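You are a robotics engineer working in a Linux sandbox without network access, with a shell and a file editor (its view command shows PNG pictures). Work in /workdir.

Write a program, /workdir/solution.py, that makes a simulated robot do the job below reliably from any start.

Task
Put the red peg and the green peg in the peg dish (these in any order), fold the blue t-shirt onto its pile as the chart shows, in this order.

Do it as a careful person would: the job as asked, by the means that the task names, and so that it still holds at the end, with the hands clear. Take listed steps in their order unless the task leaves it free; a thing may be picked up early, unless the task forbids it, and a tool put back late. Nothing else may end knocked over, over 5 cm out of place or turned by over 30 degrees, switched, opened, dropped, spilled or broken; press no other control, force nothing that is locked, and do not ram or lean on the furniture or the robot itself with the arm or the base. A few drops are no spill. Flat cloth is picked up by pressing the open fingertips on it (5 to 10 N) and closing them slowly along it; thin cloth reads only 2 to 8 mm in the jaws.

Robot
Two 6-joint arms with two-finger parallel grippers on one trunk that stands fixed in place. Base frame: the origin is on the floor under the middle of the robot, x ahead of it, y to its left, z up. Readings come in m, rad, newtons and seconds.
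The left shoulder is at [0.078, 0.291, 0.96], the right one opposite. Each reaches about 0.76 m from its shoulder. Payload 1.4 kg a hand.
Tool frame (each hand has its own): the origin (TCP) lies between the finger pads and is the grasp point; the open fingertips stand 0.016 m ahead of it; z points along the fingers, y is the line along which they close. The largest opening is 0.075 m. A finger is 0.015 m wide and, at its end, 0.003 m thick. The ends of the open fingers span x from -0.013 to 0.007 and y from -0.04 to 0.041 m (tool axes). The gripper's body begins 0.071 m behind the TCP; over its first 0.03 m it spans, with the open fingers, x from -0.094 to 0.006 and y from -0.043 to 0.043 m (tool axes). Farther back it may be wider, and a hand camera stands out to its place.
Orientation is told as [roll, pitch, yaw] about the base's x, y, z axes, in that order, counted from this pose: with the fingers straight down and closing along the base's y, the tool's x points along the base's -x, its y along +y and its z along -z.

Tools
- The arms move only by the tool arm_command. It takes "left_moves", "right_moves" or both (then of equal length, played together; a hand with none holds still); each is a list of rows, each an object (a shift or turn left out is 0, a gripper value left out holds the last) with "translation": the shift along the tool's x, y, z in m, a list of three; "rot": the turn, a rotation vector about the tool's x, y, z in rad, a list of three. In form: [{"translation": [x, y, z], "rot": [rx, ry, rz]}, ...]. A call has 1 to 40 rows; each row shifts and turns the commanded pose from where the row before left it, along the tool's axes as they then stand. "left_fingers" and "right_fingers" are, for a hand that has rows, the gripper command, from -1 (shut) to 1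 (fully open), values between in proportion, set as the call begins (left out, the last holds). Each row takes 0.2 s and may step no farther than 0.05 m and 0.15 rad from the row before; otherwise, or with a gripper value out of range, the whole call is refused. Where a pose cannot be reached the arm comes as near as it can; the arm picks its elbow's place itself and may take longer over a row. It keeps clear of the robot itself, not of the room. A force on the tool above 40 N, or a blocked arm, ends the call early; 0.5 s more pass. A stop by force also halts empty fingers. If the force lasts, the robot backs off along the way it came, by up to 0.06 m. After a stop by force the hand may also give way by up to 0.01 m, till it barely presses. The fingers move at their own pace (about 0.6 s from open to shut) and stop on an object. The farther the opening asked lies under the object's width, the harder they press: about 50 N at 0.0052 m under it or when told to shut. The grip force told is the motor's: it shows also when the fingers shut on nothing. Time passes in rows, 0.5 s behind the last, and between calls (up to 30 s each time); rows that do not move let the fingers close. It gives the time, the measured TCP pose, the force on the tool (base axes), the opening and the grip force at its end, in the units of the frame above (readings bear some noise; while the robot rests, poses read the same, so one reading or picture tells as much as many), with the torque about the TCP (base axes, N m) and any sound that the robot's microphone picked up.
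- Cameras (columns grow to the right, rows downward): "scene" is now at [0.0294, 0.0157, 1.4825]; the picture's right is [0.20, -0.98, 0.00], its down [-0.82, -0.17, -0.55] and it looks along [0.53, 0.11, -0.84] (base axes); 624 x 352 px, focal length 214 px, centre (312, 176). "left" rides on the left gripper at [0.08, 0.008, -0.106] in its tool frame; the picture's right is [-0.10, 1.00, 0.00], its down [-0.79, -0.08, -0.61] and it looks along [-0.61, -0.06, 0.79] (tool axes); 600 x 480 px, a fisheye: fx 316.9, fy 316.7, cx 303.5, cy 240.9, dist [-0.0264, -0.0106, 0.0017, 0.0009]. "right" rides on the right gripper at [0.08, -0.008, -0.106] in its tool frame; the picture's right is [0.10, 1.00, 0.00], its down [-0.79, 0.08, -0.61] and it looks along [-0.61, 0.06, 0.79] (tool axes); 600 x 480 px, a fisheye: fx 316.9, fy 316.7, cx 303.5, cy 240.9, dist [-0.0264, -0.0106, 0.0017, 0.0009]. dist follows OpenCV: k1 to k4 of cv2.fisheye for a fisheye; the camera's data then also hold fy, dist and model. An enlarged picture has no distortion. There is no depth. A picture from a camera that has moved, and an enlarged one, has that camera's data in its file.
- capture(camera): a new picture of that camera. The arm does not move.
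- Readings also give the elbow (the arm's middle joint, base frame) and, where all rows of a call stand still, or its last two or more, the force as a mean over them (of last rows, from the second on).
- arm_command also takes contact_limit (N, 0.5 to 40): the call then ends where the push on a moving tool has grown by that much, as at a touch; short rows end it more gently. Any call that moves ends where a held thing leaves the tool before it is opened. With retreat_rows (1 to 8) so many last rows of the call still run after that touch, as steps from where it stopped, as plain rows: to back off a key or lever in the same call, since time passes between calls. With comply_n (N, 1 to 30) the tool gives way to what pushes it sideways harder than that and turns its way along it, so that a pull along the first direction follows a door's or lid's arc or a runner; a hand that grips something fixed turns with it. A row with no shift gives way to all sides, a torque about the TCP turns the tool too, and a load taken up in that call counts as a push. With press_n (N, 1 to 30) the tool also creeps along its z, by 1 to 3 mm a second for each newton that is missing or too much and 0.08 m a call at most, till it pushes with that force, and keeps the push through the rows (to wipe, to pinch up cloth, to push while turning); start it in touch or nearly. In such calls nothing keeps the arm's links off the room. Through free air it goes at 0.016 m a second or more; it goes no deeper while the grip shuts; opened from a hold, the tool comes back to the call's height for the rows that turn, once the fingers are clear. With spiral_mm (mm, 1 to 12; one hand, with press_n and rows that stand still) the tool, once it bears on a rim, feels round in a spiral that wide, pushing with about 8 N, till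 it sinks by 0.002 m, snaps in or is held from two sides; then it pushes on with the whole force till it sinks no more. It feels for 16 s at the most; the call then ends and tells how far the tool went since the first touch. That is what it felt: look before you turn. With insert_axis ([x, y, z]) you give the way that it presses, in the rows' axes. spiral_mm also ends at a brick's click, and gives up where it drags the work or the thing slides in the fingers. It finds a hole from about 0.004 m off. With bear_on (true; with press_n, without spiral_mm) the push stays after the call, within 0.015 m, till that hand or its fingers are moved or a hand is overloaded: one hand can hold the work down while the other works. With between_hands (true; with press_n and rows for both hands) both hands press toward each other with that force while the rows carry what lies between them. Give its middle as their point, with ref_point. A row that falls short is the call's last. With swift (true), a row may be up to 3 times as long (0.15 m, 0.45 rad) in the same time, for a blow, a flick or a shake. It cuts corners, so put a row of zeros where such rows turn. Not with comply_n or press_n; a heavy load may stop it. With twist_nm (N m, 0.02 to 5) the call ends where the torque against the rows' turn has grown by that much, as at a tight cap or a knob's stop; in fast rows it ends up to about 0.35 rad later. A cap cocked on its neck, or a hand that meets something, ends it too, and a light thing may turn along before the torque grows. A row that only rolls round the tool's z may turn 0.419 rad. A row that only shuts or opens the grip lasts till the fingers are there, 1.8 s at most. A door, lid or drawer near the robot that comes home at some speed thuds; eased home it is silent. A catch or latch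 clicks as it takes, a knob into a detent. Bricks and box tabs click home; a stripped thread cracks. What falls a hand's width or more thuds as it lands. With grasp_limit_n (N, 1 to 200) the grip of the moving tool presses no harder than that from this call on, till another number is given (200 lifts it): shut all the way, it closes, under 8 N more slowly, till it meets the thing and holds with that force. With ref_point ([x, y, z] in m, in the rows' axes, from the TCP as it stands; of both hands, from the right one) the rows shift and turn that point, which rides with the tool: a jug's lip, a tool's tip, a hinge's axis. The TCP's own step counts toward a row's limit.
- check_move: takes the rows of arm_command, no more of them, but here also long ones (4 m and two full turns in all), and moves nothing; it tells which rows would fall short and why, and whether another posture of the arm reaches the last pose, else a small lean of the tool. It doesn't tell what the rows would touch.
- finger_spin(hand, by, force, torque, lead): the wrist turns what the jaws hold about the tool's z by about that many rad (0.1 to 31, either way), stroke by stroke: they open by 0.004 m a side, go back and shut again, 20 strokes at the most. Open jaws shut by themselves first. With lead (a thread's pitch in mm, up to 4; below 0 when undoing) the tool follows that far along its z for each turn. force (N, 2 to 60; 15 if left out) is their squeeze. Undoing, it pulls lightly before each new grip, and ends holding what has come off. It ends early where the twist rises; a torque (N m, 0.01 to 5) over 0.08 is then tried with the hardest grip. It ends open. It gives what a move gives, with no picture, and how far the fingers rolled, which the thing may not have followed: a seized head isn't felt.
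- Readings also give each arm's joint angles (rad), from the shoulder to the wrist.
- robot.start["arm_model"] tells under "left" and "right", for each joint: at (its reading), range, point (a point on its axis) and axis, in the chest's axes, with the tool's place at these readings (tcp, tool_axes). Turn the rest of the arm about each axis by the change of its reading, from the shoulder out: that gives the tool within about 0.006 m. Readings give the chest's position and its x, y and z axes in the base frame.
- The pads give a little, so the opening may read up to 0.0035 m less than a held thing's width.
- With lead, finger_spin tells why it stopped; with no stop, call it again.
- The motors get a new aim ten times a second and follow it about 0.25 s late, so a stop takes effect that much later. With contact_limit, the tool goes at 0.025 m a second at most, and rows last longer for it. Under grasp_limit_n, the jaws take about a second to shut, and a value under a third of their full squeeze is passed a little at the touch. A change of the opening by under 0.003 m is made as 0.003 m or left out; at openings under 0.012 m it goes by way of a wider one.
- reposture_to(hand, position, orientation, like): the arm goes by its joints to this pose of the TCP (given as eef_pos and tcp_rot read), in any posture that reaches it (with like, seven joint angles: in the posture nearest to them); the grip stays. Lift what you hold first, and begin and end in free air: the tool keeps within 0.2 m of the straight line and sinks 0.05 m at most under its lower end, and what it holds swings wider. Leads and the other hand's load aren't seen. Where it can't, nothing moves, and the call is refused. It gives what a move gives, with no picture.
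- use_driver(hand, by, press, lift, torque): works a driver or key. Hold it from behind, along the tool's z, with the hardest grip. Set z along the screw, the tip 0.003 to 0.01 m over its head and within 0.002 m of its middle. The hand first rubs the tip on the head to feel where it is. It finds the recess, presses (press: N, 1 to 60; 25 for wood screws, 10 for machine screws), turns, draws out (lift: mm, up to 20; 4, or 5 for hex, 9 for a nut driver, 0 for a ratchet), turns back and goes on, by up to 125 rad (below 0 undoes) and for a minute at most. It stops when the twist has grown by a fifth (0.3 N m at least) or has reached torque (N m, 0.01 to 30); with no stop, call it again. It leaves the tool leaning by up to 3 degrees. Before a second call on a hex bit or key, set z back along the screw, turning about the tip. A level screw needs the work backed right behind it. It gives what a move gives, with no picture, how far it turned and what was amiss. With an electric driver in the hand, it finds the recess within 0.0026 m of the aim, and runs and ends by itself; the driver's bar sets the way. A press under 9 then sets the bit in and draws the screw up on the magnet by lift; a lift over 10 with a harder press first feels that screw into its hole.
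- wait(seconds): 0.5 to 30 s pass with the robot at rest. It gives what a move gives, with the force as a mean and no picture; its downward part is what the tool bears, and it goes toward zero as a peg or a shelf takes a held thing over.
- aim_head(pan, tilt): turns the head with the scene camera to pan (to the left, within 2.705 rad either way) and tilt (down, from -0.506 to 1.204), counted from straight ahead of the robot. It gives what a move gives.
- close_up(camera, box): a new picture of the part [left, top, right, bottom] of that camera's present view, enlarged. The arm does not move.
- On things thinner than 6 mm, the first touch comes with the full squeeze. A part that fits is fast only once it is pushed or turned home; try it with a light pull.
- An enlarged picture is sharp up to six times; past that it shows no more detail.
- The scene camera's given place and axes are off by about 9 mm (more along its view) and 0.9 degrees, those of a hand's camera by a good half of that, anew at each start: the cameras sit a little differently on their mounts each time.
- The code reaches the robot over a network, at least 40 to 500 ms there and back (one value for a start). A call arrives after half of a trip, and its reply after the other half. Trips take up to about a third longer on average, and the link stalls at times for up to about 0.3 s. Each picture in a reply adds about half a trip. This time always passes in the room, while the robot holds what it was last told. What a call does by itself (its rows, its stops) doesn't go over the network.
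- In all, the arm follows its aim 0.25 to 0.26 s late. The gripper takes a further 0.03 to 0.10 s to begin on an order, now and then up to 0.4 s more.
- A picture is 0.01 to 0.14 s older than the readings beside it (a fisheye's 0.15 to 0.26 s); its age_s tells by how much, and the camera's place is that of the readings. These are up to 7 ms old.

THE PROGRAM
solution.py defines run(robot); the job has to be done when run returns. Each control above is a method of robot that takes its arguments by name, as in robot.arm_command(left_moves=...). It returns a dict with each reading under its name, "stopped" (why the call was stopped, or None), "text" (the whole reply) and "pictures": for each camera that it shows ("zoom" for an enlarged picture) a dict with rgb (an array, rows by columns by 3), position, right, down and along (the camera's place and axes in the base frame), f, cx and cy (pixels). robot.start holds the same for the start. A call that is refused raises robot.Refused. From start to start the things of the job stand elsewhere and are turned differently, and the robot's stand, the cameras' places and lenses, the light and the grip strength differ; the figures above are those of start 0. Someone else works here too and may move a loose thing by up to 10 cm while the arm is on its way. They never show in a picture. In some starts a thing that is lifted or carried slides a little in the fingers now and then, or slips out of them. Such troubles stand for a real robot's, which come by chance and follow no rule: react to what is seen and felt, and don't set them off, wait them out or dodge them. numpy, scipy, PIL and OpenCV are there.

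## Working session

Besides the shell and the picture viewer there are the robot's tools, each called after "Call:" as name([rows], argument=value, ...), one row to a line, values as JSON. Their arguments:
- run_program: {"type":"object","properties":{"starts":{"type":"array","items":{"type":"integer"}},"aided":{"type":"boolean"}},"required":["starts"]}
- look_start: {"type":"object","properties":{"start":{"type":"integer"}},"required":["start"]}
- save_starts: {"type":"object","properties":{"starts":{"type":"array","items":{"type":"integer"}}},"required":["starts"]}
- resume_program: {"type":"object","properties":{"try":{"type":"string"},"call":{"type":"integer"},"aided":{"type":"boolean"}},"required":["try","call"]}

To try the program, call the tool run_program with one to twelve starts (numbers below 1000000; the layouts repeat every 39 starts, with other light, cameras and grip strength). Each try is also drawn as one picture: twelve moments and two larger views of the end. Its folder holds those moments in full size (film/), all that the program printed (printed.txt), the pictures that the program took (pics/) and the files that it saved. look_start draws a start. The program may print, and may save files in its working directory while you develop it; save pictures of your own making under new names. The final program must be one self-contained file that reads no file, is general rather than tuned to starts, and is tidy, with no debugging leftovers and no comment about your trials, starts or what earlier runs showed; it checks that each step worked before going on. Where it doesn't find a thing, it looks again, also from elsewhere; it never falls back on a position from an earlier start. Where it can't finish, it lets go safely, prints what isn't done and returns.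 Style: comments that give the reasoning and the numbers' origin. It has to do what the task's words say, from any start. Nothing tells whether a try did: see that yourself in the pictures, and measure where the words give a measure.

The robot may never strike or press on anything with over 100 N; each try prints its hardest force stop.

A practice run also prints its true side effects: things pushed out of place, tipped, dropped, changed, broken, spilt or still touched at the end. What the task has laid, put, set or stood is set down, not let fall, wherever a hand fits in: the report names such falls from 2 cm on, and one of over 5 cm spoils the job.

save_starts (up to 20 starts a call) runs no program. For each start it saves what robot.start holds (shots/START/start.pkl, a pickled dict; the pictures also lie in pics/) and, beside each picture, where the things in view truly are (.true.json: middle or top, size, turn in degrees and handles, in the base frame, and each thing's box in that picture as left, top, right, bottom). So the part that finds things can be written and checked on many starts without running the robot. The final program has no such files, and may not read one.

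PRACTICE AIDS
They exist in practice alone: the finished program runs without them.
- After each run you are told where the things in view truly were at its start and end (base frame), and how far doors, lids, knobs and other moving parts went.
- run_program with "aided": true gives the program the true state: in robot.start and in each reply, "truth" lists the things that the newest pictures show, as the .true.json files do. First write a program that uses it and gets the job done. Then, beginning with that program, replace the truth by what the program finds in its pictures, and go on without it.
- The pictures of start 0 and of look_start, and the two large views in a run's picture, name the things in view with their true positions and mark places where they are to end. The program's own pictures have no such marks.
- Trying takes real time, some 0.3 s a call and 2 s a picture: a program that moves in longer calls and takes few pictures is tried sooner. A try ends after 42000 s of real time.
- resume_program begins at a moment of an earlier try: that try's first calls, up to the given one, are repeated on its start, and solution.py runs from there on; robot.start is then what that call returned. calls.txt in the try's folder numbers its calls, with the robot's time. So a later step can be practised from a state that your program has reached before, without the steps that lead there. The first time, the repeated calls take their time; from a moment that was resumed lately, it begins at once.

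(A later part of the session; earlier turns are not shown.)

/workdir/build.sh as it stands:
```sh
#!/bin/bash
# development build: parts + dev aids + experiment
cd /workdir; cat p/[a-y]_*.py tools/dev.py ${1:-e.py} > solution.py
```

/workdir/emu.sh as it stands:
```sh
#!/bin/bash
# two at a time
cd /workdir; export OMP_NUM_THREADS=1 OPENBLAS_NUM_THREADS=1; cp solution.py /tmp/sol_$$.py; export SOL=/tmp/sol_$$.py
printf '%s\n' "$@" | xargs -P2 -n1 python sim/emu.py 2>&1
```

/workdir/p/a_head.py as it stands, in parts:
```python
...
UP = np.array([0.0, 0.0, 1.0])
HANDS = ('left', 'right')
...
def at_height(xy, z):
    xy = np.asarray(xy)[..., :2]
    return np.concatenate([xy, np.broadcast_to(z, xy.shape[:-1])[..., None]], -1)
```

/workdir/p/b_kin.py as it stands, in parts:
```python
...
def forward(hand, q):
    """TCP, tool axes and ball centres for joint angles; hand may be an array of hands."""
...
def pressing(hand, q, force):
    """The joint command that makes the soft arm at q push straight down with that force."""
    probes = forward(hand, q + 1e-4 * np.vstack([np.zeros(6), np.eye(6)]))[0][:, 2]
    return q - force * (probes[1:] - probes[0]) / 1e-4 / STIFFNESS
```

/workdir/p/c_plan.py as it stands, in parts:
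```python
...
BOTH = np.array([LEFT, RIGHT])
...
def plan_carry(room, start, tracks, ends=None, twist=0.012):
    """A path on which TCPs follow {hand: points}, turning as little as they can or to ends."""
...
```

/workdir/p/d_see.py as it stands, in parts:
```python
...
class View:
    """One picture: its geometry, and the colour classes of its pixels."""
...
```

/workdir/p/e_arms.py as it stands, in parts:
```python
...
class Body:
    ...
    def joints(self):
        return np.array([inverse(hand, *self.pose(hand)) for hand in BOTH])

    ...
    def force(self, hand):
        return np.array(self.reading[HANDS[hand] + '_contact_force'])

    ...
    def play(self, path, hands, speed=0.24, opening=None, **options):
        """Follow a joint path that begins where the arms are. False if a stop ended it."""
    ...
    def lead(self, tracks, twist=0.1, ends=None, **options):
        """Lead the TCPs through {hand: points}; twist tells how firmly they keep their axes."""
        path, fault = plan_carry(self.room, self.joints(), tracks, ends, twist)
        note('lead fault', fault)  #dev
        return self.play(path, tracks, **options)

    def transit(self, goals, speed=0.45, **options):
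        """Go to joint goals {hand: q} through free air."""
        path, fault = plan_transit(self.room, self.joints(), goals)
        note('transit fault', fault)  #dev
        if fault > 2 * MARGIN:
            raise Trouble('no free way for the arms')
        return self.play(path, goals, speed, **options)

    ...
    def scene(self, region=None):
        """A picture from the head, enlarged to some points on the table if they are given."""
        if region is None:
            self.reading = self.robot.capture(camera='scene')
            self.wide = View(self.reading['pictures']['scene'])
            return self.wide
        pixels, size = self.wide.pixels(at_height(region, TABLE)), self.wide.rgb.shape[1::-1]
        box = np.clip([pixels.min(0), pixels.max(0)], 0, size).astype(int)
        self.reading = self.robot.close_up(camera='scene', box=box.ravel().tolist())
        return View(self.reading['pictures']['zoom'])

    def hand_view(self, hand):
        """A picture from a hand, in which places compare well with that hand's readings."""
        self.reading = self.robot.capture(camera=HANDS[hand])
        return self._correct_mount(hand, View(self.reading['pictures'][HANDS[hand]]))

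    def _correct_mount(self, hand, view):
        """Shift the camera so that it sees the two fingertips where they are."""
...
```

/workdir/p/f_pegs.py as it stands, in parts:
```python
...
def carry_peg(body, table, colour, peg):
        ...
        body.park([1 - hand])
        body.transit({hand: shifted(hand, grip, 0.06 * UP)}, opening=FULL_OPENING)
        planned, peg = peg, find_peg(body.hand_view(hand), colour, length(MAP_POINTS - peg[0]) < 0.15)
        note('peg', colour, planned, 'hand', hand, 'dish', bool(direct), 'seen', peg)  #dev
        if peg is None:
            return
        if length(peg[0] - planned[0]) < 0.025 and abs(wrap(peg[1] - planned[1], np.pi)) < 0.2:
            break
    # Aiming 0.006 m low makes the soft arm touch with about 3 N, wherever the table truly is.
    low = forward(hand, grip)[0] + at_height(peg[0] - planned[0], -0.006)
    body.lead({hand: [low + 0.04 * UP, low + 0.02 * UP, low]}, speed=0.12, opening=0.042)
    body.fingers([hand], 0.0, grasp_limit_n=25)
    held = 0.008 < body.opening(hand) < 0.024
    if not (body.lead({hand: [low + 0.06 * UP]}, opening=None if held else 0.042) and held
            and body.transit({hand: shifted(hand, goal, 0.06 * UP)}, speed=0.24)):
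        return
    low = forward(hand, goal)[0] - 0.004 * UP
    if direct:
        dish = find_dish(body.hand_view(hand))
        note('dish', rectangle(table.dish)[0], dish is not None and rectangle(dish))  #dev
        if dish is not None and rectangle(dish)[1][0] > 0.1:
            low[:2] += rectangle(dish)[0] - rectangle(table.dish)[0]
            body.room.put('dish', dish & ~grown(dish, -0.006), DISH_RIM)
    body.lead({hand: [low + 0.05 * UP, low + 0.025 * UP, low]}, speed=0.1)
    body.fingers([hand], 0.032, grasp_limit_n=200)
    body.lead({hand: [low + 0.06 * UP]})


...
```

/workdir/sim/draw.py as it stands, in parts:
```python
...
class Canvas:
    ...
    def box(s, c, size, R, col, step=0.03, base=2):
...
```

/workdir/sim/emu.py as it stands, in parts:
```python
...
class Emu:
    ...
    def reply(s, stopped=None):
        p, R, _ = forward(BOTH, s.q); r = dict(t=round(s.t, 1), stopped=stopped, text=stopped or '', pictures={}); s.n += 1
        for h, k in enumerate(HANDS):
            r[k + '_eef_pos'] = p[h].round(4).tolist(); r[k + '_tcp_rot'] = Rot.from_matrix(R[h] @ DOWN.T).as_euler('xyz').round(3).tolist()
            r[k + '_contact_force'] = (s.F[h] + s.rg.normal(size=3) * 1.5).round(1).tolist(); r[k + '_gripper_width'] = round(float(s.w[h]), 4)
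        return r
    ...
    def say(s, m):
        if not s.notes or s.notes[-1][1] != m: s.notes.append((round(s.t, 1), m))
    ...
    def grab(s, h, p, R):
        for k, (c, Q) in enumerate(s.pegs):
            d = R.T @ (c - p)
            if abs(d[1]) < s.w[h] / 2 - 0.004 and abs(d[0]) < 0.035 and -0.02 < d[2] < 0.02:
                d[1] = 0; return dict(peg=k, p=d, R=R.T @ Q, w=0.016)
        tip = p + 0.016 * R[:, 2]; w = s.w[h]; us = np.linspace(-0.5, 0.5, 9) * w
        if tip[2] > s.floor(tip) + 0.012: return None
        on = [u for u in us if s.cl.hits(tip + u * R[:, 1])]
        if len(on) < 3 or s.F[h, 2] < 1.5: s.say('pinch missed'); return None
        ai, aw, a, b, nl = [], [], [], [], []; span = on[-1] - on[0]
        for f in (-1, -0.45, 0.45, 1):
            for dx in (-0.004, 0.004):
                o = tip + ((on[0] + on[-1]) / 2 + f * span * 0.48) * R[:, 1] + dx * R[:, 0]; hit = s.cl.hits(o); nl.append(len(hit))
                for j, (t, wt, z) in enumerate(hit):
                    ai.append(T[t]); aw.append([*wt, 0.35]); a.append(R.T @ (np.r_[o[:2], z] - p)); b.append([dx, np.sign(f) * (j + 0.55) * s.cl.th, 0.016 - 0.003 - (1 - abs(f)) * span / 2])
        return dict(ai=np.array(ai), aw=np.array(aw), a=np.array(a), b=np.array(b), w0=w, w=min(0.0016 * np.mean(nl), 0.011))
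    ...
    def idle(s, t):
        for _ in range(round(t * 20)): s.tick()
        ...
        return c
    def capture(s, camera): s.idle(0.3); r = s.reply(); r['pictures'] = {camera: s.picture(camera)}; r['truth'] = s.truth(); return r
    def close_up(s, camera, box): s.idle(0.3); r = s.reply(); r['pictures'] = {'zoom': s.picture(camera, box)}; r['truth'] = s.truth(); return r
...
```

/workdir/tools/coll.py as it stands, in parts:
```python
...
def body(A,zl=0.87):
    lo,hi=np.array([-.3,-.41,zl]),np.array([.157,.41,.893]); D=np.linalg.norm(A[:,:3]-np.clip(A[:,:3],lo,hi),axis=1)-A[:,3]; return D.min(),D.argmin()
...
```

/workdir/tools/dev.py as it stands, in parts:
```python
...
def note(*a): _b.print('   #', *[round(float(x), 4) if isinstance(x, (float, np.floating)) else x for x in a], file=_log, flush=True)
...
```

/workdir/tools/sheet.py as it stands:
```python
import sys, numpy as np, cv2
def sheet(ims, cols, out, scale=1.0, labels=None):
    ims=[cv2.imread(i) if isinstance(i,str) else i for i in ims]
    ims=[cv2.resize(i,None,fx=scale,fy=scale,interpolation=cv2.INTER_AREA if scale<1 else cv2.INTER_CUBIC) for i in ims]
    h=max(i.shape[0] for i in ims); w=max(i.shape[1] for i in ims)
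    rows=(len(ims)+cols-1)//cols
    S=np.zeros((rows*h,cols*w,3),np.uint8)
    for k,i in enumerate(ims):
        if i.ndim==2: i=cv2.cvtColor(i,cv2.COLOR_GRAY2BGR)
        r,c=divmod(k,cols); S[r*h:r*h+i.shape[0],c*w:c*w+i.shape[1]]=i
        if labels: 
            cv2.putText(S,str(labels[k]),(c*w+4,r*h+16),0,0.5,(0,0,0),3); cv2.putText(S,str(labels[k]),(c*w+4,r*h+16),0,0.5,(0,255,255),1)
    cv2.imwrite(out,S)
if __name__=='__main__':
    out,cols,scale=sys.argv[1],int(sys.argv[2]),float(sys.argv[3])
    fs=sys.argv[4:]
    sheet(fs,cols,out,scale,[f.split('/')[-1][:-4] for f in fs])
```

```bash
cd /workdir; python - <<'E'
s=open('sim/emu.py').read()
s=s.replace("            if abs(d[1]) < s.w[h] / 2 - 0.004 and","            if np.linalg.norm(d) < 0.06: s.say(f'peg at {(d * 1000).round()}')\n            if abs(d[1]) < s.w[h] / 2 - 0.004 and")
open('sim/emu.py','w').write(s)
E
TB=1 ./emu.sh 8 3 22 0| cut -c1-400
```

```text
3 t=41 awake 0 calls 35 real 3 [(8.3, 'peg at [ 1. -1.  9.]'), (14.7, 'peg let go 3 mm up'), (24.6, 'peg at [ 4.  5. 10.]'), (31.3, 'peg let go 7 mm up')] pegs [15, 44] 
22 t=41 awake 0 calls 33 real 3 [(7.1, 'peg at [-4.  6. 10.]'), (14.3, 'peg let go 13 mm up'), (25.4, 'peg at [-2.  5. 17.]'), (32.5, 'peg let go 7 mm up')] pegs [25, 15] 
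8 t=114 awake 0 calls 80 real 7 [(6.1, 'peg at [ 4. -1.  9.]'), (12.5, 'peg let go 2 mm up'), (21.4, 'peg at [-5.  1. 24.]'), (32.1, 'peg at [-5.  0. 24.]')] pegs [21, 794] 

0 t=53 awake 0 calls 42 real 3 [(7.5, 'peg at [8. 4. 9.]'), (13.9, 'peg let go 0 mm up'), (22.2, 'peg at [-0. -2.  9.]'), (28.6, 'peg let go 0 mm up'), (37.6, 'peg at [11.  4.  6.]'), (43.9, 'peg let go 3 mm up')] pegs [21, 22] 
```

```bash
cd /workdir; python - <<'E'
s=open('p/e_arms.py').read()
a=s.index('    def transit')
s=s[:a]+'''    def press(self, targets, force, opening=None):
        """Bring the TCPs down to {hand: point} and push on what is there with about that force.

        The soft arm is commanded past the point; where the surface proves to be lower than
        reckoned, the force falls short and the push is renewed from where the hand has got to.
        """
        tracks = {hand: point + np.outer([0.025, 0.012, 0], UP) for hand, point in targets.items()}
        path, fault = plan_carry(self.room, self.joints(), tracks, twist=0.1)
        note('press fault', fault)  #dev
        hands = list(targets)
        for _ in range(3):
            pushed = [pressing(hand, path[-1, hand], force) for hand in BOTH]
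            self.play([*path, pushed], hands, 0.12, opening)
            hands = [hand for hand in hands if not 0.75 * force < self.force(hand)[2] < force + 6]
            if not hands:
                break
            path = self.joints()[None]

'''+s[a:]
open('p/e_arms.py','w').write(s)
s=open('p/f_pegs.py').read()
s=s.replace('''    # Aiming 0.006 m low makes the soft arm touch with about 3 N, wherever the table truly is.
    low = forward(hand, grip)[0] + at_height(peg[0] - planned[0], -0.006)
    body.lead({hand: [low + 0.04 * UP, low + 0.02 * UP, low]}, speed=0.12, opening=0.042)
''','''    low = forward(hand, grip)[0] + at_height(peg[0] - planned[0], 0.0)
    body.press({hand: low}, 5.0, opening=0.042)
''').replace("low = forward(hand, goal)[0] - 0.004 * UP","low = forward(hand, goal)[0]").replace("body.lead({hand: [low + 0.05 * UP, low + 0.025 * UP, low]}, speed=0.1)","body.press({hand: low}, 4.0)")
open('p/f_pegs.py','w').write(s)
E
./build.sh; TB=300 ./emu.sh 8 3 22 0| cut -c1-400
```

```text
3 t=45 awake 0 calls 40 real 3 [(9.2, 'peg at [ 0. -1.  9.]'), (17.2, 'peg let go 0 mm up'), (28.0, 'peg at [ 5.  2. 10.]'), (35.6, 'peg let go -0 mm up')] pegs [18, 48] 
22 t=46 awake 0 calls 37 real 2 [(8.9, 'peg at [-7.  3. 10.]'), (17.9, 'peg let go 1 mm up'), (28.5, 'peg at [  1. -12.  11.]'), (36.7, 'peg let go -1 mm up')] pegs [37, 5] 
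8 t=128 awake 0 calls 92 real 7 [(7.0, 'peg at [ 4. -3. 10.]'), (15.0, 'peg let go -0 mm up'), (25.0, 'peg at [-17.  10.  23.]'), (25.0, 'pinch missed'), (25.0, 'peg at [-17.  10.  23.]'), (25.0, 'pinch missed'), (25.1, 'peg at [-17.  10.  23.]'), (25.1, 'pinch missed'), (25.1, 'peg at [-17.  10.  23.]'), (25.1, 'pinch missed'), (25.2, 'peg at [-17.  10.  23.]'), (25.2, 'pinch missed'), (37.0, 'pe
    try: main(Spy(robot))
         ~~~~^^^^^^^^^^^^
  File "solution.py", line 778, in main
    put_pegs(body, table); note('PEGS DONE')
    ~~~~~~~~^^^^^^^^^^^^^
  File "solution.py", line 744, in put_pegs
    raise Trouble('the pegs are not in the dish')
Trouble: the pegs are not in the dish


0 t=56 awake 0 calls 45 real 3 [(7.5, 'peg at [ 2.  2. 10.]'), (15.0, 'peg let go -0 mm up'), (23.3, 'peg at [1. 3. 9.]'), (29.5, 'peg let go -0 mm up'), (38.5, 'peg at [ 5. -4.  7.]'), (46.8, 'peg let go 2 mm up')] pegs [18, 26] 
```

```bash
cd /workdir; python - <<'E'
s=open('sim/emu.py').read()
s=s.replace("            if np.linalg.norm(d) < 0.06: s.say(f'peg at {(d * 1000).round()}')\n            if abs(d[1]) < s.w[h] / 2 - 0.004 and abs(d[0]) < 0.035 and -0.02 < d[2] < 0.02:","            u = R.T @ Q[:, 0]; e = d + u * np.clip(-(d - [0, 0, 0.008]) @ u, -0.03, 0.03)\n            if abs(e[1]) < s.w[h] / 2 - 0.004 and abs(e[0]) < 0.01 and -0.02 < e[2] < 0.02:")
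open('sim/emu.py','w').write(s)
E
TB=300 ./emu.sh 8 12 23 29| cut -c1-300
```

```text
8 t=44 awake 0 calls 37 real 2 [(15.0, 'peg let go -0 mm up'), (36.1, 'peg let go -3 mm up')] pegs [28, 7] 
12 t=44 awake 0 calls 37 real 2 [(16.4, 'peg let go -2 mm up'), (36.1, 'peg let go -0 mm up')] pegs [29, 22] 
29 t=55 awake 0 calls 43 real 3 [(14.1, 'peg let go -1 mm up'), (45.2, 'peg let go 2 mm up')] pegs [25, 31] 
23 t=53 awake 0 calls 42 real 3 [(14.1, 'peg let go -2 mm up'), (28.4, 'peg let go -1 mm up'), (44.3, 'peg let go 3 mm up')] pegs [20, 32] 
```

Call:
run_program(starts=[2,4,5,6,11,13,18,19,20,24,25,26], aided=true)

```text
start 2: the program ran to its end; ended at 3 s after 3 calls; force stops 0; side effects: none; picture: runs/010_start2/film.png
truly, at the start (base frame, m): peg middle [0.312, 0.27, 0.748], turned -15.0 degrees; peg dish top [0.48, 0.43, 0.744], turned -90.0 degrees; peg middle [0.446, -0.081, 0.748], turned 12.0 degrees; blue t-shirt middle [0.461, 0.1, 0.766], its own corners (two of the hem, then the upper outer ends) [[0.479, 0.093, 0.741], [0.446, 0.151, 0.741], [0.424, 0.187, 0.745], [0.526, 0.025, 0.741]], the middle of its top edge [0.463, 0.215, 0.741], 24% lying open; folded blue t-shirt middle [0.463, -0.336, 0.771], turned -86.0 degrees; folded blue t-shirt middle [0.476, -0.341, 0.75], turned -88.0 degrees; peg dish middle [0.48, 0.43, 0.755], turned -90.0 degrees
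truly, at the end (base frame, m): peg middle [0.312, 0.27, 0.748], turned -15.0 degrees; peg dish top [0.48, 0.43, 0.744], turned -90.0 degrees; peg middle [0.446, -0.081, 0.748], turned 12.0 degrees; blue t-shirt middle [0.461, 0.1, 0.766], its own corners (two of the hem, then the upper outer ends) [[0.479, 0.093, 0.741], [0.446, 0.151, 0.741], [0.424, 0.187, 0.745], [0.526, 0.025, 0.741]], the middle of its top edge [0.463, 0.215, 0.741], 24% lying open; peg dish middle [0.48, 0.43, 0.755], turned -90.0 degrees; folded blue t-shirt middle [0.463, -0.336, 0.771], turned -86.0 degrees; folded blue t-shirt middle [0.476, -0.341, 0.75], turned -88.0 degrees

start 4: the program ran to its end; ended at 3 s after 3 calls; force stops 0; side effects: none; picture: runs/010_start4/film.png
truly, at the start (base frame, m): peg middle [0.376, 0.173, 0.748], turned 27.0 degrees; peg dish top [0.446, 0.405, 0.744], turned -170.0 degrees; peg middle [0.345, -0.433, 0.748], turned 60.0 degrees; blue t-shirt middle [0.47, -0.047, 0.766], its own corners (two of the hem, then the upper outer ends) [[0.489, -0.051, 0.741], [0.447, 0.001, 0.741], [0.42, 0.034, 0.745], [0.546, -0.11, 0.741]], the middle of its top edge [0.453, 0.067, 0.741], 24% lying open; folded blue t-shirt middle [0.541, -0.366, 0.771], turned -101.0 degrees; folded blue t-shirt middle [0.549, -0.379, 0.75], turned -104.0 degrees; peg dish middle [0.446, 0.405, 0.755], turned -170.0 degrees
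truly, at the end (base frame, m): peg middle [0.376, 0.173, 0.748], turned 27.0 degrees; peg dish top [0.446, 0.405, 0.744], turned -170.0 degrees; peg middle [0.345, -0.433, 0.748], turned 60.0 degrees; blue t-shirt middle [0.47, -0.047, 0.766], its own corners (two of the hem, then the upper outer ends) [[0.489, -0.051, 0.741], [0.447, 0.001, 0.741], [0.42, 0.034, 0.745], [0.546, -0.11, 0.741]], the middle of its top edge [0.453, 0.067, 0.741], 24% lying open; peg dish middle [0.446, 0.405, 0.755], turned -170.0 degrees

start 5: the program ran to its end; ended at 4 s after 3 calls; force stops 0; side effects: none; picture: runs/010_start5/film.png
truly, at the start (base frame, m): peg middle [0.301, 0.33, 0.748], turned -173.0 degrees; peg dish top [0.48, 0.43, 0.744], turned -90.0 degrees; peg middle [0.287, -0.029, 0.748], turned -13.0 degrees; blue t-shirt middle [0.441, 0.107, 0.766], its own corners (two of the hem, then the upper outer ends) [[0.457, 0.097, 0.741], [0.435, 0.16, 0.741], [0.421, 0.2, 0.745], [0.491, 0.022, 0.741]], the middle of its top edge [0.463, 0.22, 0.741], 24% lying open; peg dish middle [0.48, 0.43, 0.755], turned -90.0 degrees; folded blue t-shirt middle [0.473, -0.338, 0.771], turned -71.0 degrees; folded blue t-shirt middle [0.486, -0.339, 0.75], turned -73.0 degrees
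truly, at the end (base frame, m): peg middle [0.301, 0.33, 0.748], turned -173.0 degrees; peg dish top [0.48, 0.43, 0.744], turned -90.0 degrees; peg middle [0.287, -0.029, 0.748], turned -13.0 degrees; blue t-shirt middle [0.441, 0.107, 0.766], its own corners (two of the hem, then the upper outer ends) [[0.457, 0.097, 0.741], [0.435, 0.16, 0.741], [0.421, 0.2, 0.745], [0.491, 0.022, 0.741]], the middle of its top edge [0.463, 0.22, 0.741], 24% lying open; folded blue t-shirt middle [0.473, -0.338, 0.771], turned -71.0 degrees; peg dish middle [0.48, 0.43, 0.755], turned -90.0 degrees; folded blue t-shirt middle [0.486, -0.339, 0.75], turned -73.0 degrees

start 6: the program ran to its end; ended at 3 s after 3 calls; force stops 0; side effects: none; picture: runs/010_start6/film.png
truly, at the start (base frame, m): peg middle [0.386, 0.258, 0.748], turned -33.0 degrees; peg dish top [0.37, 0.458, 0.744], turned 1.0 degrees; peg middle [0.338, -0.443, 0.748], turned -161.0 degrees; blue t-shirt middle [0.542, 0.009, 0.766], its own corners (two of the hem, then the upper outer ends) [[0.561, 0.01, 0.741], [0.507, 0.049, 0.741], [0.472, 0.073, 0.745], [0.633, -0.031, 0.741]], the middle of its top edge [0.495, 0.114, 0.741], 24% lying open; peg dish middle [0.37, 0.458, 0.755], turned 1.0 degrees; folded blue t-shirt middle [0.638, -0.372, 0.771], turned -78.0 degrees; folded blue t-shirt middle [0.651, -0.371, 0.75], turned -80.0 degrees
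truly, at the end (base frame, m): peg middle [0.386, 0.258, 0.748], turned -33.0 degrees; peg dish top [0.37, 0.458, 0.744], turned 1.0 degrees; peg middle [0.338, -0.443, 0.748], turned -161.0 degrees; blue t-shirt middle [0.542, 0.009, 0.766], its own corners (two of the hem, then the upper outer ends) [[0.561, 0.01, 0.741], [0.507, 0.049, 0.741], [0.472, 0.073, 0.745], [0.633, -0.031, 0.741]], the middle of its top edge [0.495, 0.114, 0.741], 24% lying open; peg dish middle [0.37, 0.458, 0.755], turned 1.0 degrees

start 11: the program ran to its end; ended at 4 s after 3 calls; force stops 0; side effects: none; picture: runs/010_start11/film.png
truly, at the start (base frame, m): peg middle [0.34, 0.313, 0.748], turned -107.0 degrees; peg dish top [0.359, 0.468, 0.744], turned 2.0 degrees; peg middle [0.233, -0.201, 0.748], turned -107.0 degrees; blue t-shirt middle [0.459, 0.087, 0.766], its own corners (two of the hem, then the upper outer ends) [[0.474, 0.076, 0.741], [0.459, 0.141, 0.741], [0.45, 0.182, 0.745], [0.499, -0.003, 0.741]], the middle of its top edge [0.494, 0.197, 0.741], 24% lying open; peg dish middle [0.359, 0.468, 0.755], turned 2.0 degrees; folded blue t-shirt middle [0.411, -0.154, 0.771], turned -73.0 degrees; folded blue t-shirt middle [0.424, -0.153, 0.75], turned -76.0 degrees
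truly, at the end (base frame, m): peg middle [0.34, 0.313, 0.748], turned -107.0 degrees; peg dish top [0.359, 0.468, 0.744], turned 2.0 degrees; peg middle [0.233, -0.201, 0.748], turned -107.0 degrees; blue t-shirt middle [0.459, 0.087, 0.766], its own corners (two of the hem, then the upper outer ends) [[0.474, 0.076, 0.741], [0.459, 0.141, 0.741], [0.45, 0.182, 0.745], [0.499, -0.003, 0.741]], the middle of its top edge [0.494, 0.197, 0.741], 24% lying open; peg dish middle [0.359, 0.468, 0.755], turned 2.0 degrees

start 13: the program ran to its end; ended at 3 s after 3 calls; force stops 0; side effects: none; picture: runs/010_start13/film.png
truly, at the start (base frame, m): peg middle [0.466, 0.294, 0.748], turned -33.0 degrees; peg dish top [0.367, 0.487, 0.744], turned 115.0 degrees; peg middle [0.325, -0.423, 0.748], turned 147.0 degrees; blue t-shirt middle [0.489, 0.043, 0.766], its own corners (two of the hem, then the upper outer ends) [[0.507, 0.043, 0.741], [0.455, 0.084, 0.741], [0.422, 0.11, 0.745], [0.577, -0.002, 0.741]], the middle of its top edge [0.446, 0.15, 0.741], 24% lying open; folded blue t-shirt middle [0.434, -0.189, 0.771], turned -89.0 degrees; folded blue t-shirt middle [0.444, -0.197, 0.75], turned -92.0 degrees; peg dish middle [0.367, 0.487, 0.755], turned 115.0 degrees
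truly, at the end (base frame, m): peg middle [0.466, 0.294, 0.748], turned -33.0 degrees; peg dish top [0.367, 0.487, 0.744], turned 115.0 degrees; peg middle [0.325, -0.423, 0.748], turned 147.0 degrees; blue t-shirt middle [0.489, 0.043, 0.766], its own corners (two of the hem, then the upper outer ends) [[0.507, 0.043, 0.741], [0.455, 0.084, 0.741], [0.422, 0.11, 0.745], [0.577, -0.002, 0.741]], the middle of its top edge [0.446, 0.15, 0.741], 24% lying open; peg dish middle [0.367, 0.487, 0.755], turned 115.0 degrees

start 18: the program ran to its end; ended at 4 s after 3 calls; force stops 0; side effects: none; picture: runs/010_start18/film.png
truly, at the start (base frame, m): peg middle [0.203, 0.459, 0.748], turned 16.0 degrees; peg dish top [0.38, 0.53, 0.744], turned -90.0 degrees; peg middle [0.206, -0.065, 0.748], turned 122.0 degrees; blue t-shirt middle [0.41, 0.108, 0.766], its own corners (two of the hem, then the upper outer ends) [[0.427, 0.099, 0.741], [0.401, 0.161, 0.741], [0.384, 0.199, 0.745], [0.465, 0.026, 0.741]], the middle of its top edge [0.425, 0.222, 0.741], 24% lying open; folded blue t-shirt middle [0.416, -0.143, 0.771], turned -73.0 degrees; folded blue t-shirt middle [0.43, -0.143, 0.75], turned -76.0 degrees; peg dish middle [0.38, 0.53, 0.755], turned -90.0 degrees
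truly, at the end (base frame, m): peg middle [0.203, 0.459, 0.748], turned 16.0 degrees; peg dish top [0.38, 0.53, 0.744], turned -90.0 degrees; peg middle [0.206, -0.065, 0.748], turned 122.0 degrees; blue t-shirt middle [0.41, 0.108, 0.766], its own corners (two of the hem, then the upper outer ends) [[0.427, 0.099, 0.741], [0.401, 0.161, 0.741], [0.384, 0.199, 0.745], [0.465, 0.026, 0.741]], the middle of its top edge [0.425, 0.222, 0.741], 24% lying open; peg dish middle [0.38, 0.53, 0.755], turned -90.0 degrees

start 19: the program ran to its end; ended at 4 s after 3 calls; force stops 0; side effects: none; picture: runs/010_start19/film.png
truly, at the start (base frame, m): peg middle [0.386, 0.204, 0.748], turned 125.0 degrees; peg dish top [0.48, 0.33, 0.744], turned -90.0 degrees; peg middle [0.357, -0.207, 0.748], turned -14.0 degrees; blue t-shirt middle [0.456, 0.001, 0.766], its own corners (two of the hem, then the upper outer ends) [[0.471, -0.011, 0.741], [0.458, 0.055, 0.741], [0.45, 0.096, 0.745], [0.494, -0.09, 0.741]], the middle of its top edge [0.495, 0.11, 0.741], 24% lying open; folded blue t-shirt middle [0.475, -0.41, 0.771], turned -120.0 degrees; folded blue t-shirt middle [0.479, -0.418, 0.75], turned -122.0 degrees; peg dish middle [0.48, 0.33, 0.755], turned -90.0 degrees
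truly, at the end (base frame, m): peg middle [0.386, 0.204, 0.748], turned 125.0 degrees; peg dish top [0.48, 0.33, 0.744], turned -90.0 degrees; peg middle [0.357, -0.207, 0.748], turned -14.0 degrees; blue t-shirt middle [0.456, 0.001, 0.766], its own corners (two of the hem, then the upper outer ends) [[0.471, -0.011, 0.741], [0.458, 0.055, 0.741], [0.45, 0.096, 0.745], [0.494, -0.09, 0.741]], the middle of its top edge [0.495, 0.11, 0.741], 24% lying open; folded blue t-shirt middle [0.475, -0.41, 0.771], turned -120.0 degrees; folded blue t-shirt middle [0.479, -0.418, 0.75], turned -122.0 degrees

start 20: the program ran to its end; ended at 4 s after 3 calls; force stops 0; side effects: none; picture: runs/010_start20/film.png
truly, at the start (base frame, m): peg middle [0.34, 0.169, 0.748], turned 128.0 degrees; peg dish top [0.357, 0.332, 0.744], turned 127.0 degrees; peg middle [0.367, -0.409, 0.748], turned -99.0 degrees; blue t-shirt middle [0.457, -0.08, 0.766], its own corners (two of the hem, then the upper outer ends) [[0.473, -0.091, 0.741], [0.453, -0.027, 0.741], [0.44, 0.013, 0.745], [0.505, -0.167, 0.741]], the middle of its top edge [0.483, 0.032, 0.741], 24% lying open; peg dish middle [0.357, 0.332, 0.755], turned 127.0 degrees
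truly, at the end (base frame, m): peg middle [0.34, 0.169, 0.748], turned 128.0 degrees; peg dish top [0.357, 0.332, 0.744], turned 127.0 degrees; peg middle [0.367, -0.409, 0.748], turned -99.0 degrees; blue t-shirt middle [0.457, -0.08, 0.766], its own corners (two of the hem, then the upper outer ends) [[0.473, -0.091, 0.741], [0.453, -0.027, 0.741], [0.44, 0.013, 0.745], [0.505, -0.167, 0.741]], the middle of its top edge [0.483, 0.032, 0.741], 24% lying open; peg dish middle [0.357, 0.332, 0.755], turned 127.0 degrees

start 24: the program ran to its end; ended at 5 s after 3 calls; force stops 0; side effects: none; picture: runs/010_start24/film.png
truly, at the start (base frame, m): peg middle [0.464, 0.415, 0.748], turned 28.0 degrees; peg dish top [0.53, 0.53, 0.744], turned -90.0 degrees; peg middle [0.356, 0.13, 0.748], turned -98.0 degrees; blue t-shirt middle [0.56, 0.167, 0.766], its own corners (two of the hem, then the upper outer ends) [[0.575, 0.155, 0.741], [0.563, 0.221, 0.741], [0.554, 0.262, 0.745], [0.597, 0.076, 0.741]], the middle of its top edge [0.599, 0.276, 0.741], 24% lying open; peg dish middle [0.53, 0.53, 0.755], turned -90.0 degrees; folded blue t-shirt middle [0.559, -0.23, 0.771], turned -108.0 degrees
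truly, at the end (base frame, m): peg middle [0.464, 0.415, 0.748], turned 28.0 degrees; peg dish top [0.53, 0.53, 0.744], turned -90.0 degrees; peg middle [0.356, 0.13, 0.748], turned -98.0 degrees; blue t-shirt middle [0.56, 0.167, 0.766], its own corners (two of the hem, then the upper outer ends) [[0.575, 0.155, 0.741], [0.563, 0.221, 0.741], [0.554, 0.262, 0.745], [0.597, 0.076, 0.741]], the middle of its top edge [0.599, 0.276, 0.741], 24% lying open

start 25: the program ran to its end; ended at 4 s after 3 calls; force stops 0; side effects: none; picture: runs/010_start25/film.png
truly, at the start (base frame, m): peg middle [0.303, 0.389, 0.748], turned -30.0 degrees; peg dish top [0.43, 0.43, 0.744], turned -90.0 degrees; peg middle [0.252, -0.04, 0.748], turned 113.0 degrees; blue t-shirt middle [0.444, 0.131, 0.766], its own corners (two of the hem, then the upper outer ends) [[0.461, 0.121, 0.741], [0.437, 0.184, 0.741], [0.422, 0.223, 0.745], [0.497, 0.047, 0.741]], the middle of its top edge [0.464, 0.244, 0.741], 24% lying open; peg dish middle [0.43, 0.43, 0.755], turned -90.0 degrees; folded blue t-shirt middle [0.479, -0.333, 0.771], turned -83.0 degrees
truly, at the end (base frame, m): peg middle [0.303, 0.389, 0.748], turned -30.0 degrees; peg dish top [0.43, 0.43, 0.744], turned -90.0 degrees; peg middle [0.252, -0.04, 0.748], turned 113.0 degrees; blue t-shirt middle [0.444, 0.131, 0.766], its own corners (two of the hem, then the upper outer ends) [[0.461, 0.121, 0.741], [0.437, 0.184, 0.741], [0.422, 0.223, 0.745], [0.497, 0.047, 0.741]], the middle of its top edge [0.464, 0.244, 0.741], 24% lying open; peg dish middle [0.43, 0.43, 0.755], turned -90.0 degrees; folded blue t-shirt middle [0.479, -0.333, 0.771], turned -83.0 degrees

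start 26: the program ran to its end; ended at 3 s after 3 calls; force stops 0; side effects: none; picture: runs/010_start26/film.png
truly, at the start (base frame, m): peg middle [0.337, 0.217, 0.748], turned 143.0 degrees; peg dish top [0.419, 0.389, 0.744], turned -38.0 degrees; peg middle [0.362, 0.063, 0.748], turned 81.0 degrees; blue t-shirt middle [0.523, 0.063, 0.766], its own corners (two of the hem, then the upper outer ends) [[0.539, 0.053, 0.741], [0.517, 0.116, 0.741], [0.502, 0.155, 0.745], [0.574, -0.022, 0.741]], the middle of its top edge [0.545, 0.176, 0.741], 24% lying open; peg dish middle [0.419, 0.389, 0.755], turned -38.0 degrees; folded blue t-shirt middle [0.462, -0.251, 0.771], turned -77.0 degrees; folded blue t-shirt middle [0.475, -0.25, 0.75], turned -79.0 degrees
truly, at the end (base frame, m): peg middle [0.337, 0.217, 0.748], turned 143.0 degrees; peg dish top [0.419, 0.389, 0.744], turned -38.0 degrees; peg middle [0.362, 0.063, 0.748], turned 81.0 degrees; blue t-shirt middle [0.523, 0.063, 0.766], its own corners (two of the hem, then the upper outer ends) [[0.539, 0.053, 0.741], [0.517, 0.116, 0.741], [0.502, 0.155, 0.745], [0.574, -0.022, 0.741]], the middle of its top edge [0.545, 0.176, 0.741], 24% lying open; peg dish middle [0.419, 0.389, 0.755], turned -38.0 degrees
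```

```bash
cd /workdir; tail -22 runs/010_start2/log.txt | cut -c1-200; tail -n 3 -q runs/010_*/log.txt | sort | uniq -c; python tools/sheet.py view/a.png 3 0.9 runs/010_start{2,4,5}/pics/003_scene.png
```

```text
    try: main(Spy(robot))
         ~~~~^^^^^^^^^^^^
  File "solution.py", line 778, in main
    put_pegs(body, table); note('PEGS DONE')
    ~~~~~~~~^^^^^^^^^^^^^
  File "solution.py", line 742, in put_pegs
    carry_peg(body, table, found[0], pegs[found[0]])
    ~~~~~~~~~^^^^^^^^^^^^^^^^^^^^^^^^^^^^^^^^^^^^^^^
  File "solution.py", line 705, in carry_peg
    body.transit({hand: shifted(hand, grip, 0.06 * UP)}, opening=FULL_OPENING)
    ~~~~~~~~~~~~^^^^^^^^^^^^^^^^^^^^^^^^^^^^^^^^^^^^^^^^^^^^^^^^^^^^^^^^^^^^^^
  File "solution.py", line 551, in transit
    path, fault = plan_transit(self.room, self.joints(), goals)
                                          ~~~~~~~~~~~^^
  File "solution.py", line 471, in joints
    return np.array([inverse(hand, *self.pose(hand)) for hand in BOTH])
                                    ~~~~~~~~~^^^^^^
  File "solution.py", line 467, in pose
    turn = Rotation.from_euler('xyz', self.reading[HANDS[hand] + '_tcp_rot'])
                                      ~~~~~~~~~~~~^^^^^^^^^^^^^^^^^^^^^^^^^^
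KeyError: 'left_tcp_rot'

     12 
     12                                       ~~~~~~~~~~~~^^^^^^^^^^^^^^^^^^^^^^^^^^
     12 KeyError: 'left_tcp_rot'
```

View /workdir/view/a.png

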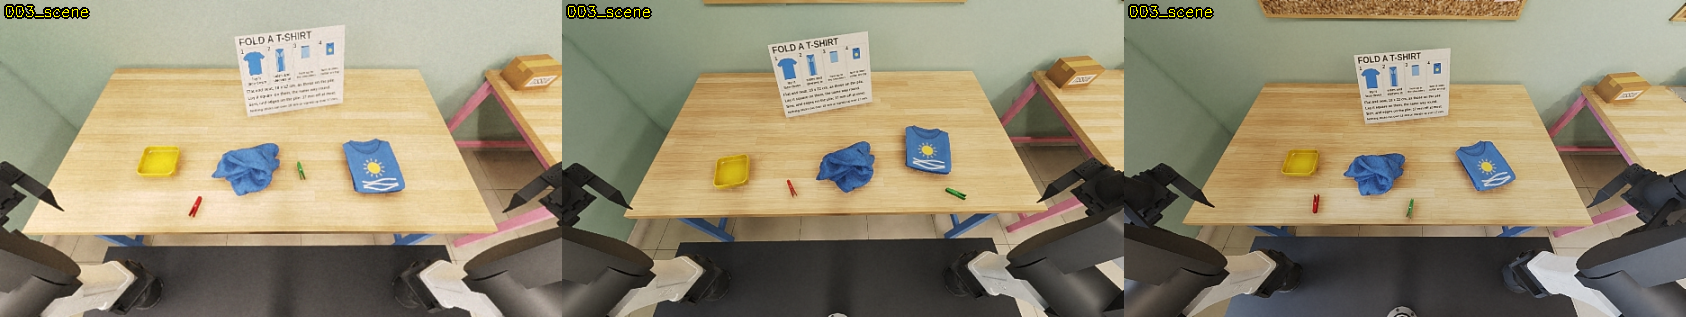

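```bash
cd /workdir; python - <<'E'
s=open('p/e_arms.py').read()
s=s.replace('''            self.reading = self.robot.capture(camera='scene')
            self.wide = View(self.reading['pictures']['scene'])
''','''            self.wide = View(self.robot.capture(camera='scene')['pictures']['scene'])
''').replace('''        self.reading = self.robot.close_up(camera='scene', box=box.ravel().tolist())
        return View(self.reading['pictures']['zoom'])
''','''        return View(self.robot.close_up(camera='scene', box=box.ravel().tolist())['pictures']['zoom'])
''').replace('''        self.reading = self.robot.capture(camera=HANDS[hand])
        return self._correct_mount(hand, View(self.reading['pictures'][HANDS[hand]]))
''','''        picture = self.robot.capture(camera=HANDS[hand])['pictures'][HANDS[hand]]
        return self._correct_mount(hand, View(picture))
''')
open('p/e_arms.py','w').write(s)
s=open('sim/emu.py').read()
s=s.replace("s.idle(0.3); r = s.reply(); r['pictures']","s.idle(0.3); s.n += 1; r = dict(text='', stopped=None); r['pictures']")
open('sim/emu.py','w').write(s)
E
python tools/mklay.py; ./build.sh; TB=300 ./emu.sh 2 4 5 6 11 13 18 19 20 24 25 26 | sed 's/peg let go//g'| cut -c1-200
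```

```text
[0, 1, 2, 3, 4, 5, 6, 7, 8, 9, 10, 11, 12, 13, 14, 15, 16, 17, 18, 19, 20, 21, 22, 23, 24, 25, 26, 29, 33, 36]
2 t=42 awake 0 calls 36 real 3 [(13.0, ' 1 mm up'), (34.4, ' -3 mm up')] pegs [27, 17] 
4 t=56 awake 0 calls 46 real 3 [(14.4, ' -0 mm up'), (31.1, ' 0 mm up'), (47.7, ' 1 mm up')] pegs [19, 24] 
5 t=39 awake 0 calls 34 real 2 [(14.3, ' 0 mm up')] pegs [25, 21] 
6 t=54 awake 0 calls 47 real 3 [(13.6, ' -0 mm up'), (46.2, ' 2 mm up')] pegs [20, 18] 
11 t=39 awake 0 calls 32 real 2 [(13.3, ' -0 mm up'), (31.2, ' -1 mm up')] pegs [19, 21] 
13 t=60 awake 0 calls 53 real 3 [(15.4, ' -0 mm up'), (32.5, ' 0 mm up'), (51.8, ' 2 mm up')] pegs [23, 21] 
18 t=40 awake 0 calls 35 real 2 [(14.8, ' 0 mm up'), (31.9, ' -1 mm up')] pegs [27, 20] 
19 t=50 awake 0 calls 42 real 3 [(13.5, ' 0 mm up'), (42.1, ' 2 mm up')] pegs [23, 21] 
24 t=41 awake 0 calls 35 real 2 [(15.8, ' 1 mm up'), (32.7, ' 0 mm up')] pegs [23, 17] 
20 t=95 awake 0 calls 95 real 8 [(16.1, ' -0 mm up'), (24.7, 'pinch missed')] pegs [19, 732] run
    try: main(Spy(robot))
         ~~~~^^^^^^^^^^^^
  File "solution.py", line 776, in main
    put_pegs(body, table); note('PEGS DONE')
    ~~~~~~~~^^^^^^^^^^^^^
  File "solution.py", line 742, in put_pegs
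    raise Trouble('the pegs are not in the dish')
Trouble: the pegs are not in the dish


25 t=41 awake 0 calls 37 real 3 [(17.0, ' 0 mm up'), (33.3, ' 1 mm up')] pegs [19, 23] 
26 t=43 awake 0 calls 38 real 3 [(15.6, ' -0 mm up'), (34.4, ' 0 mm up')] pegs [30, 15] 
```

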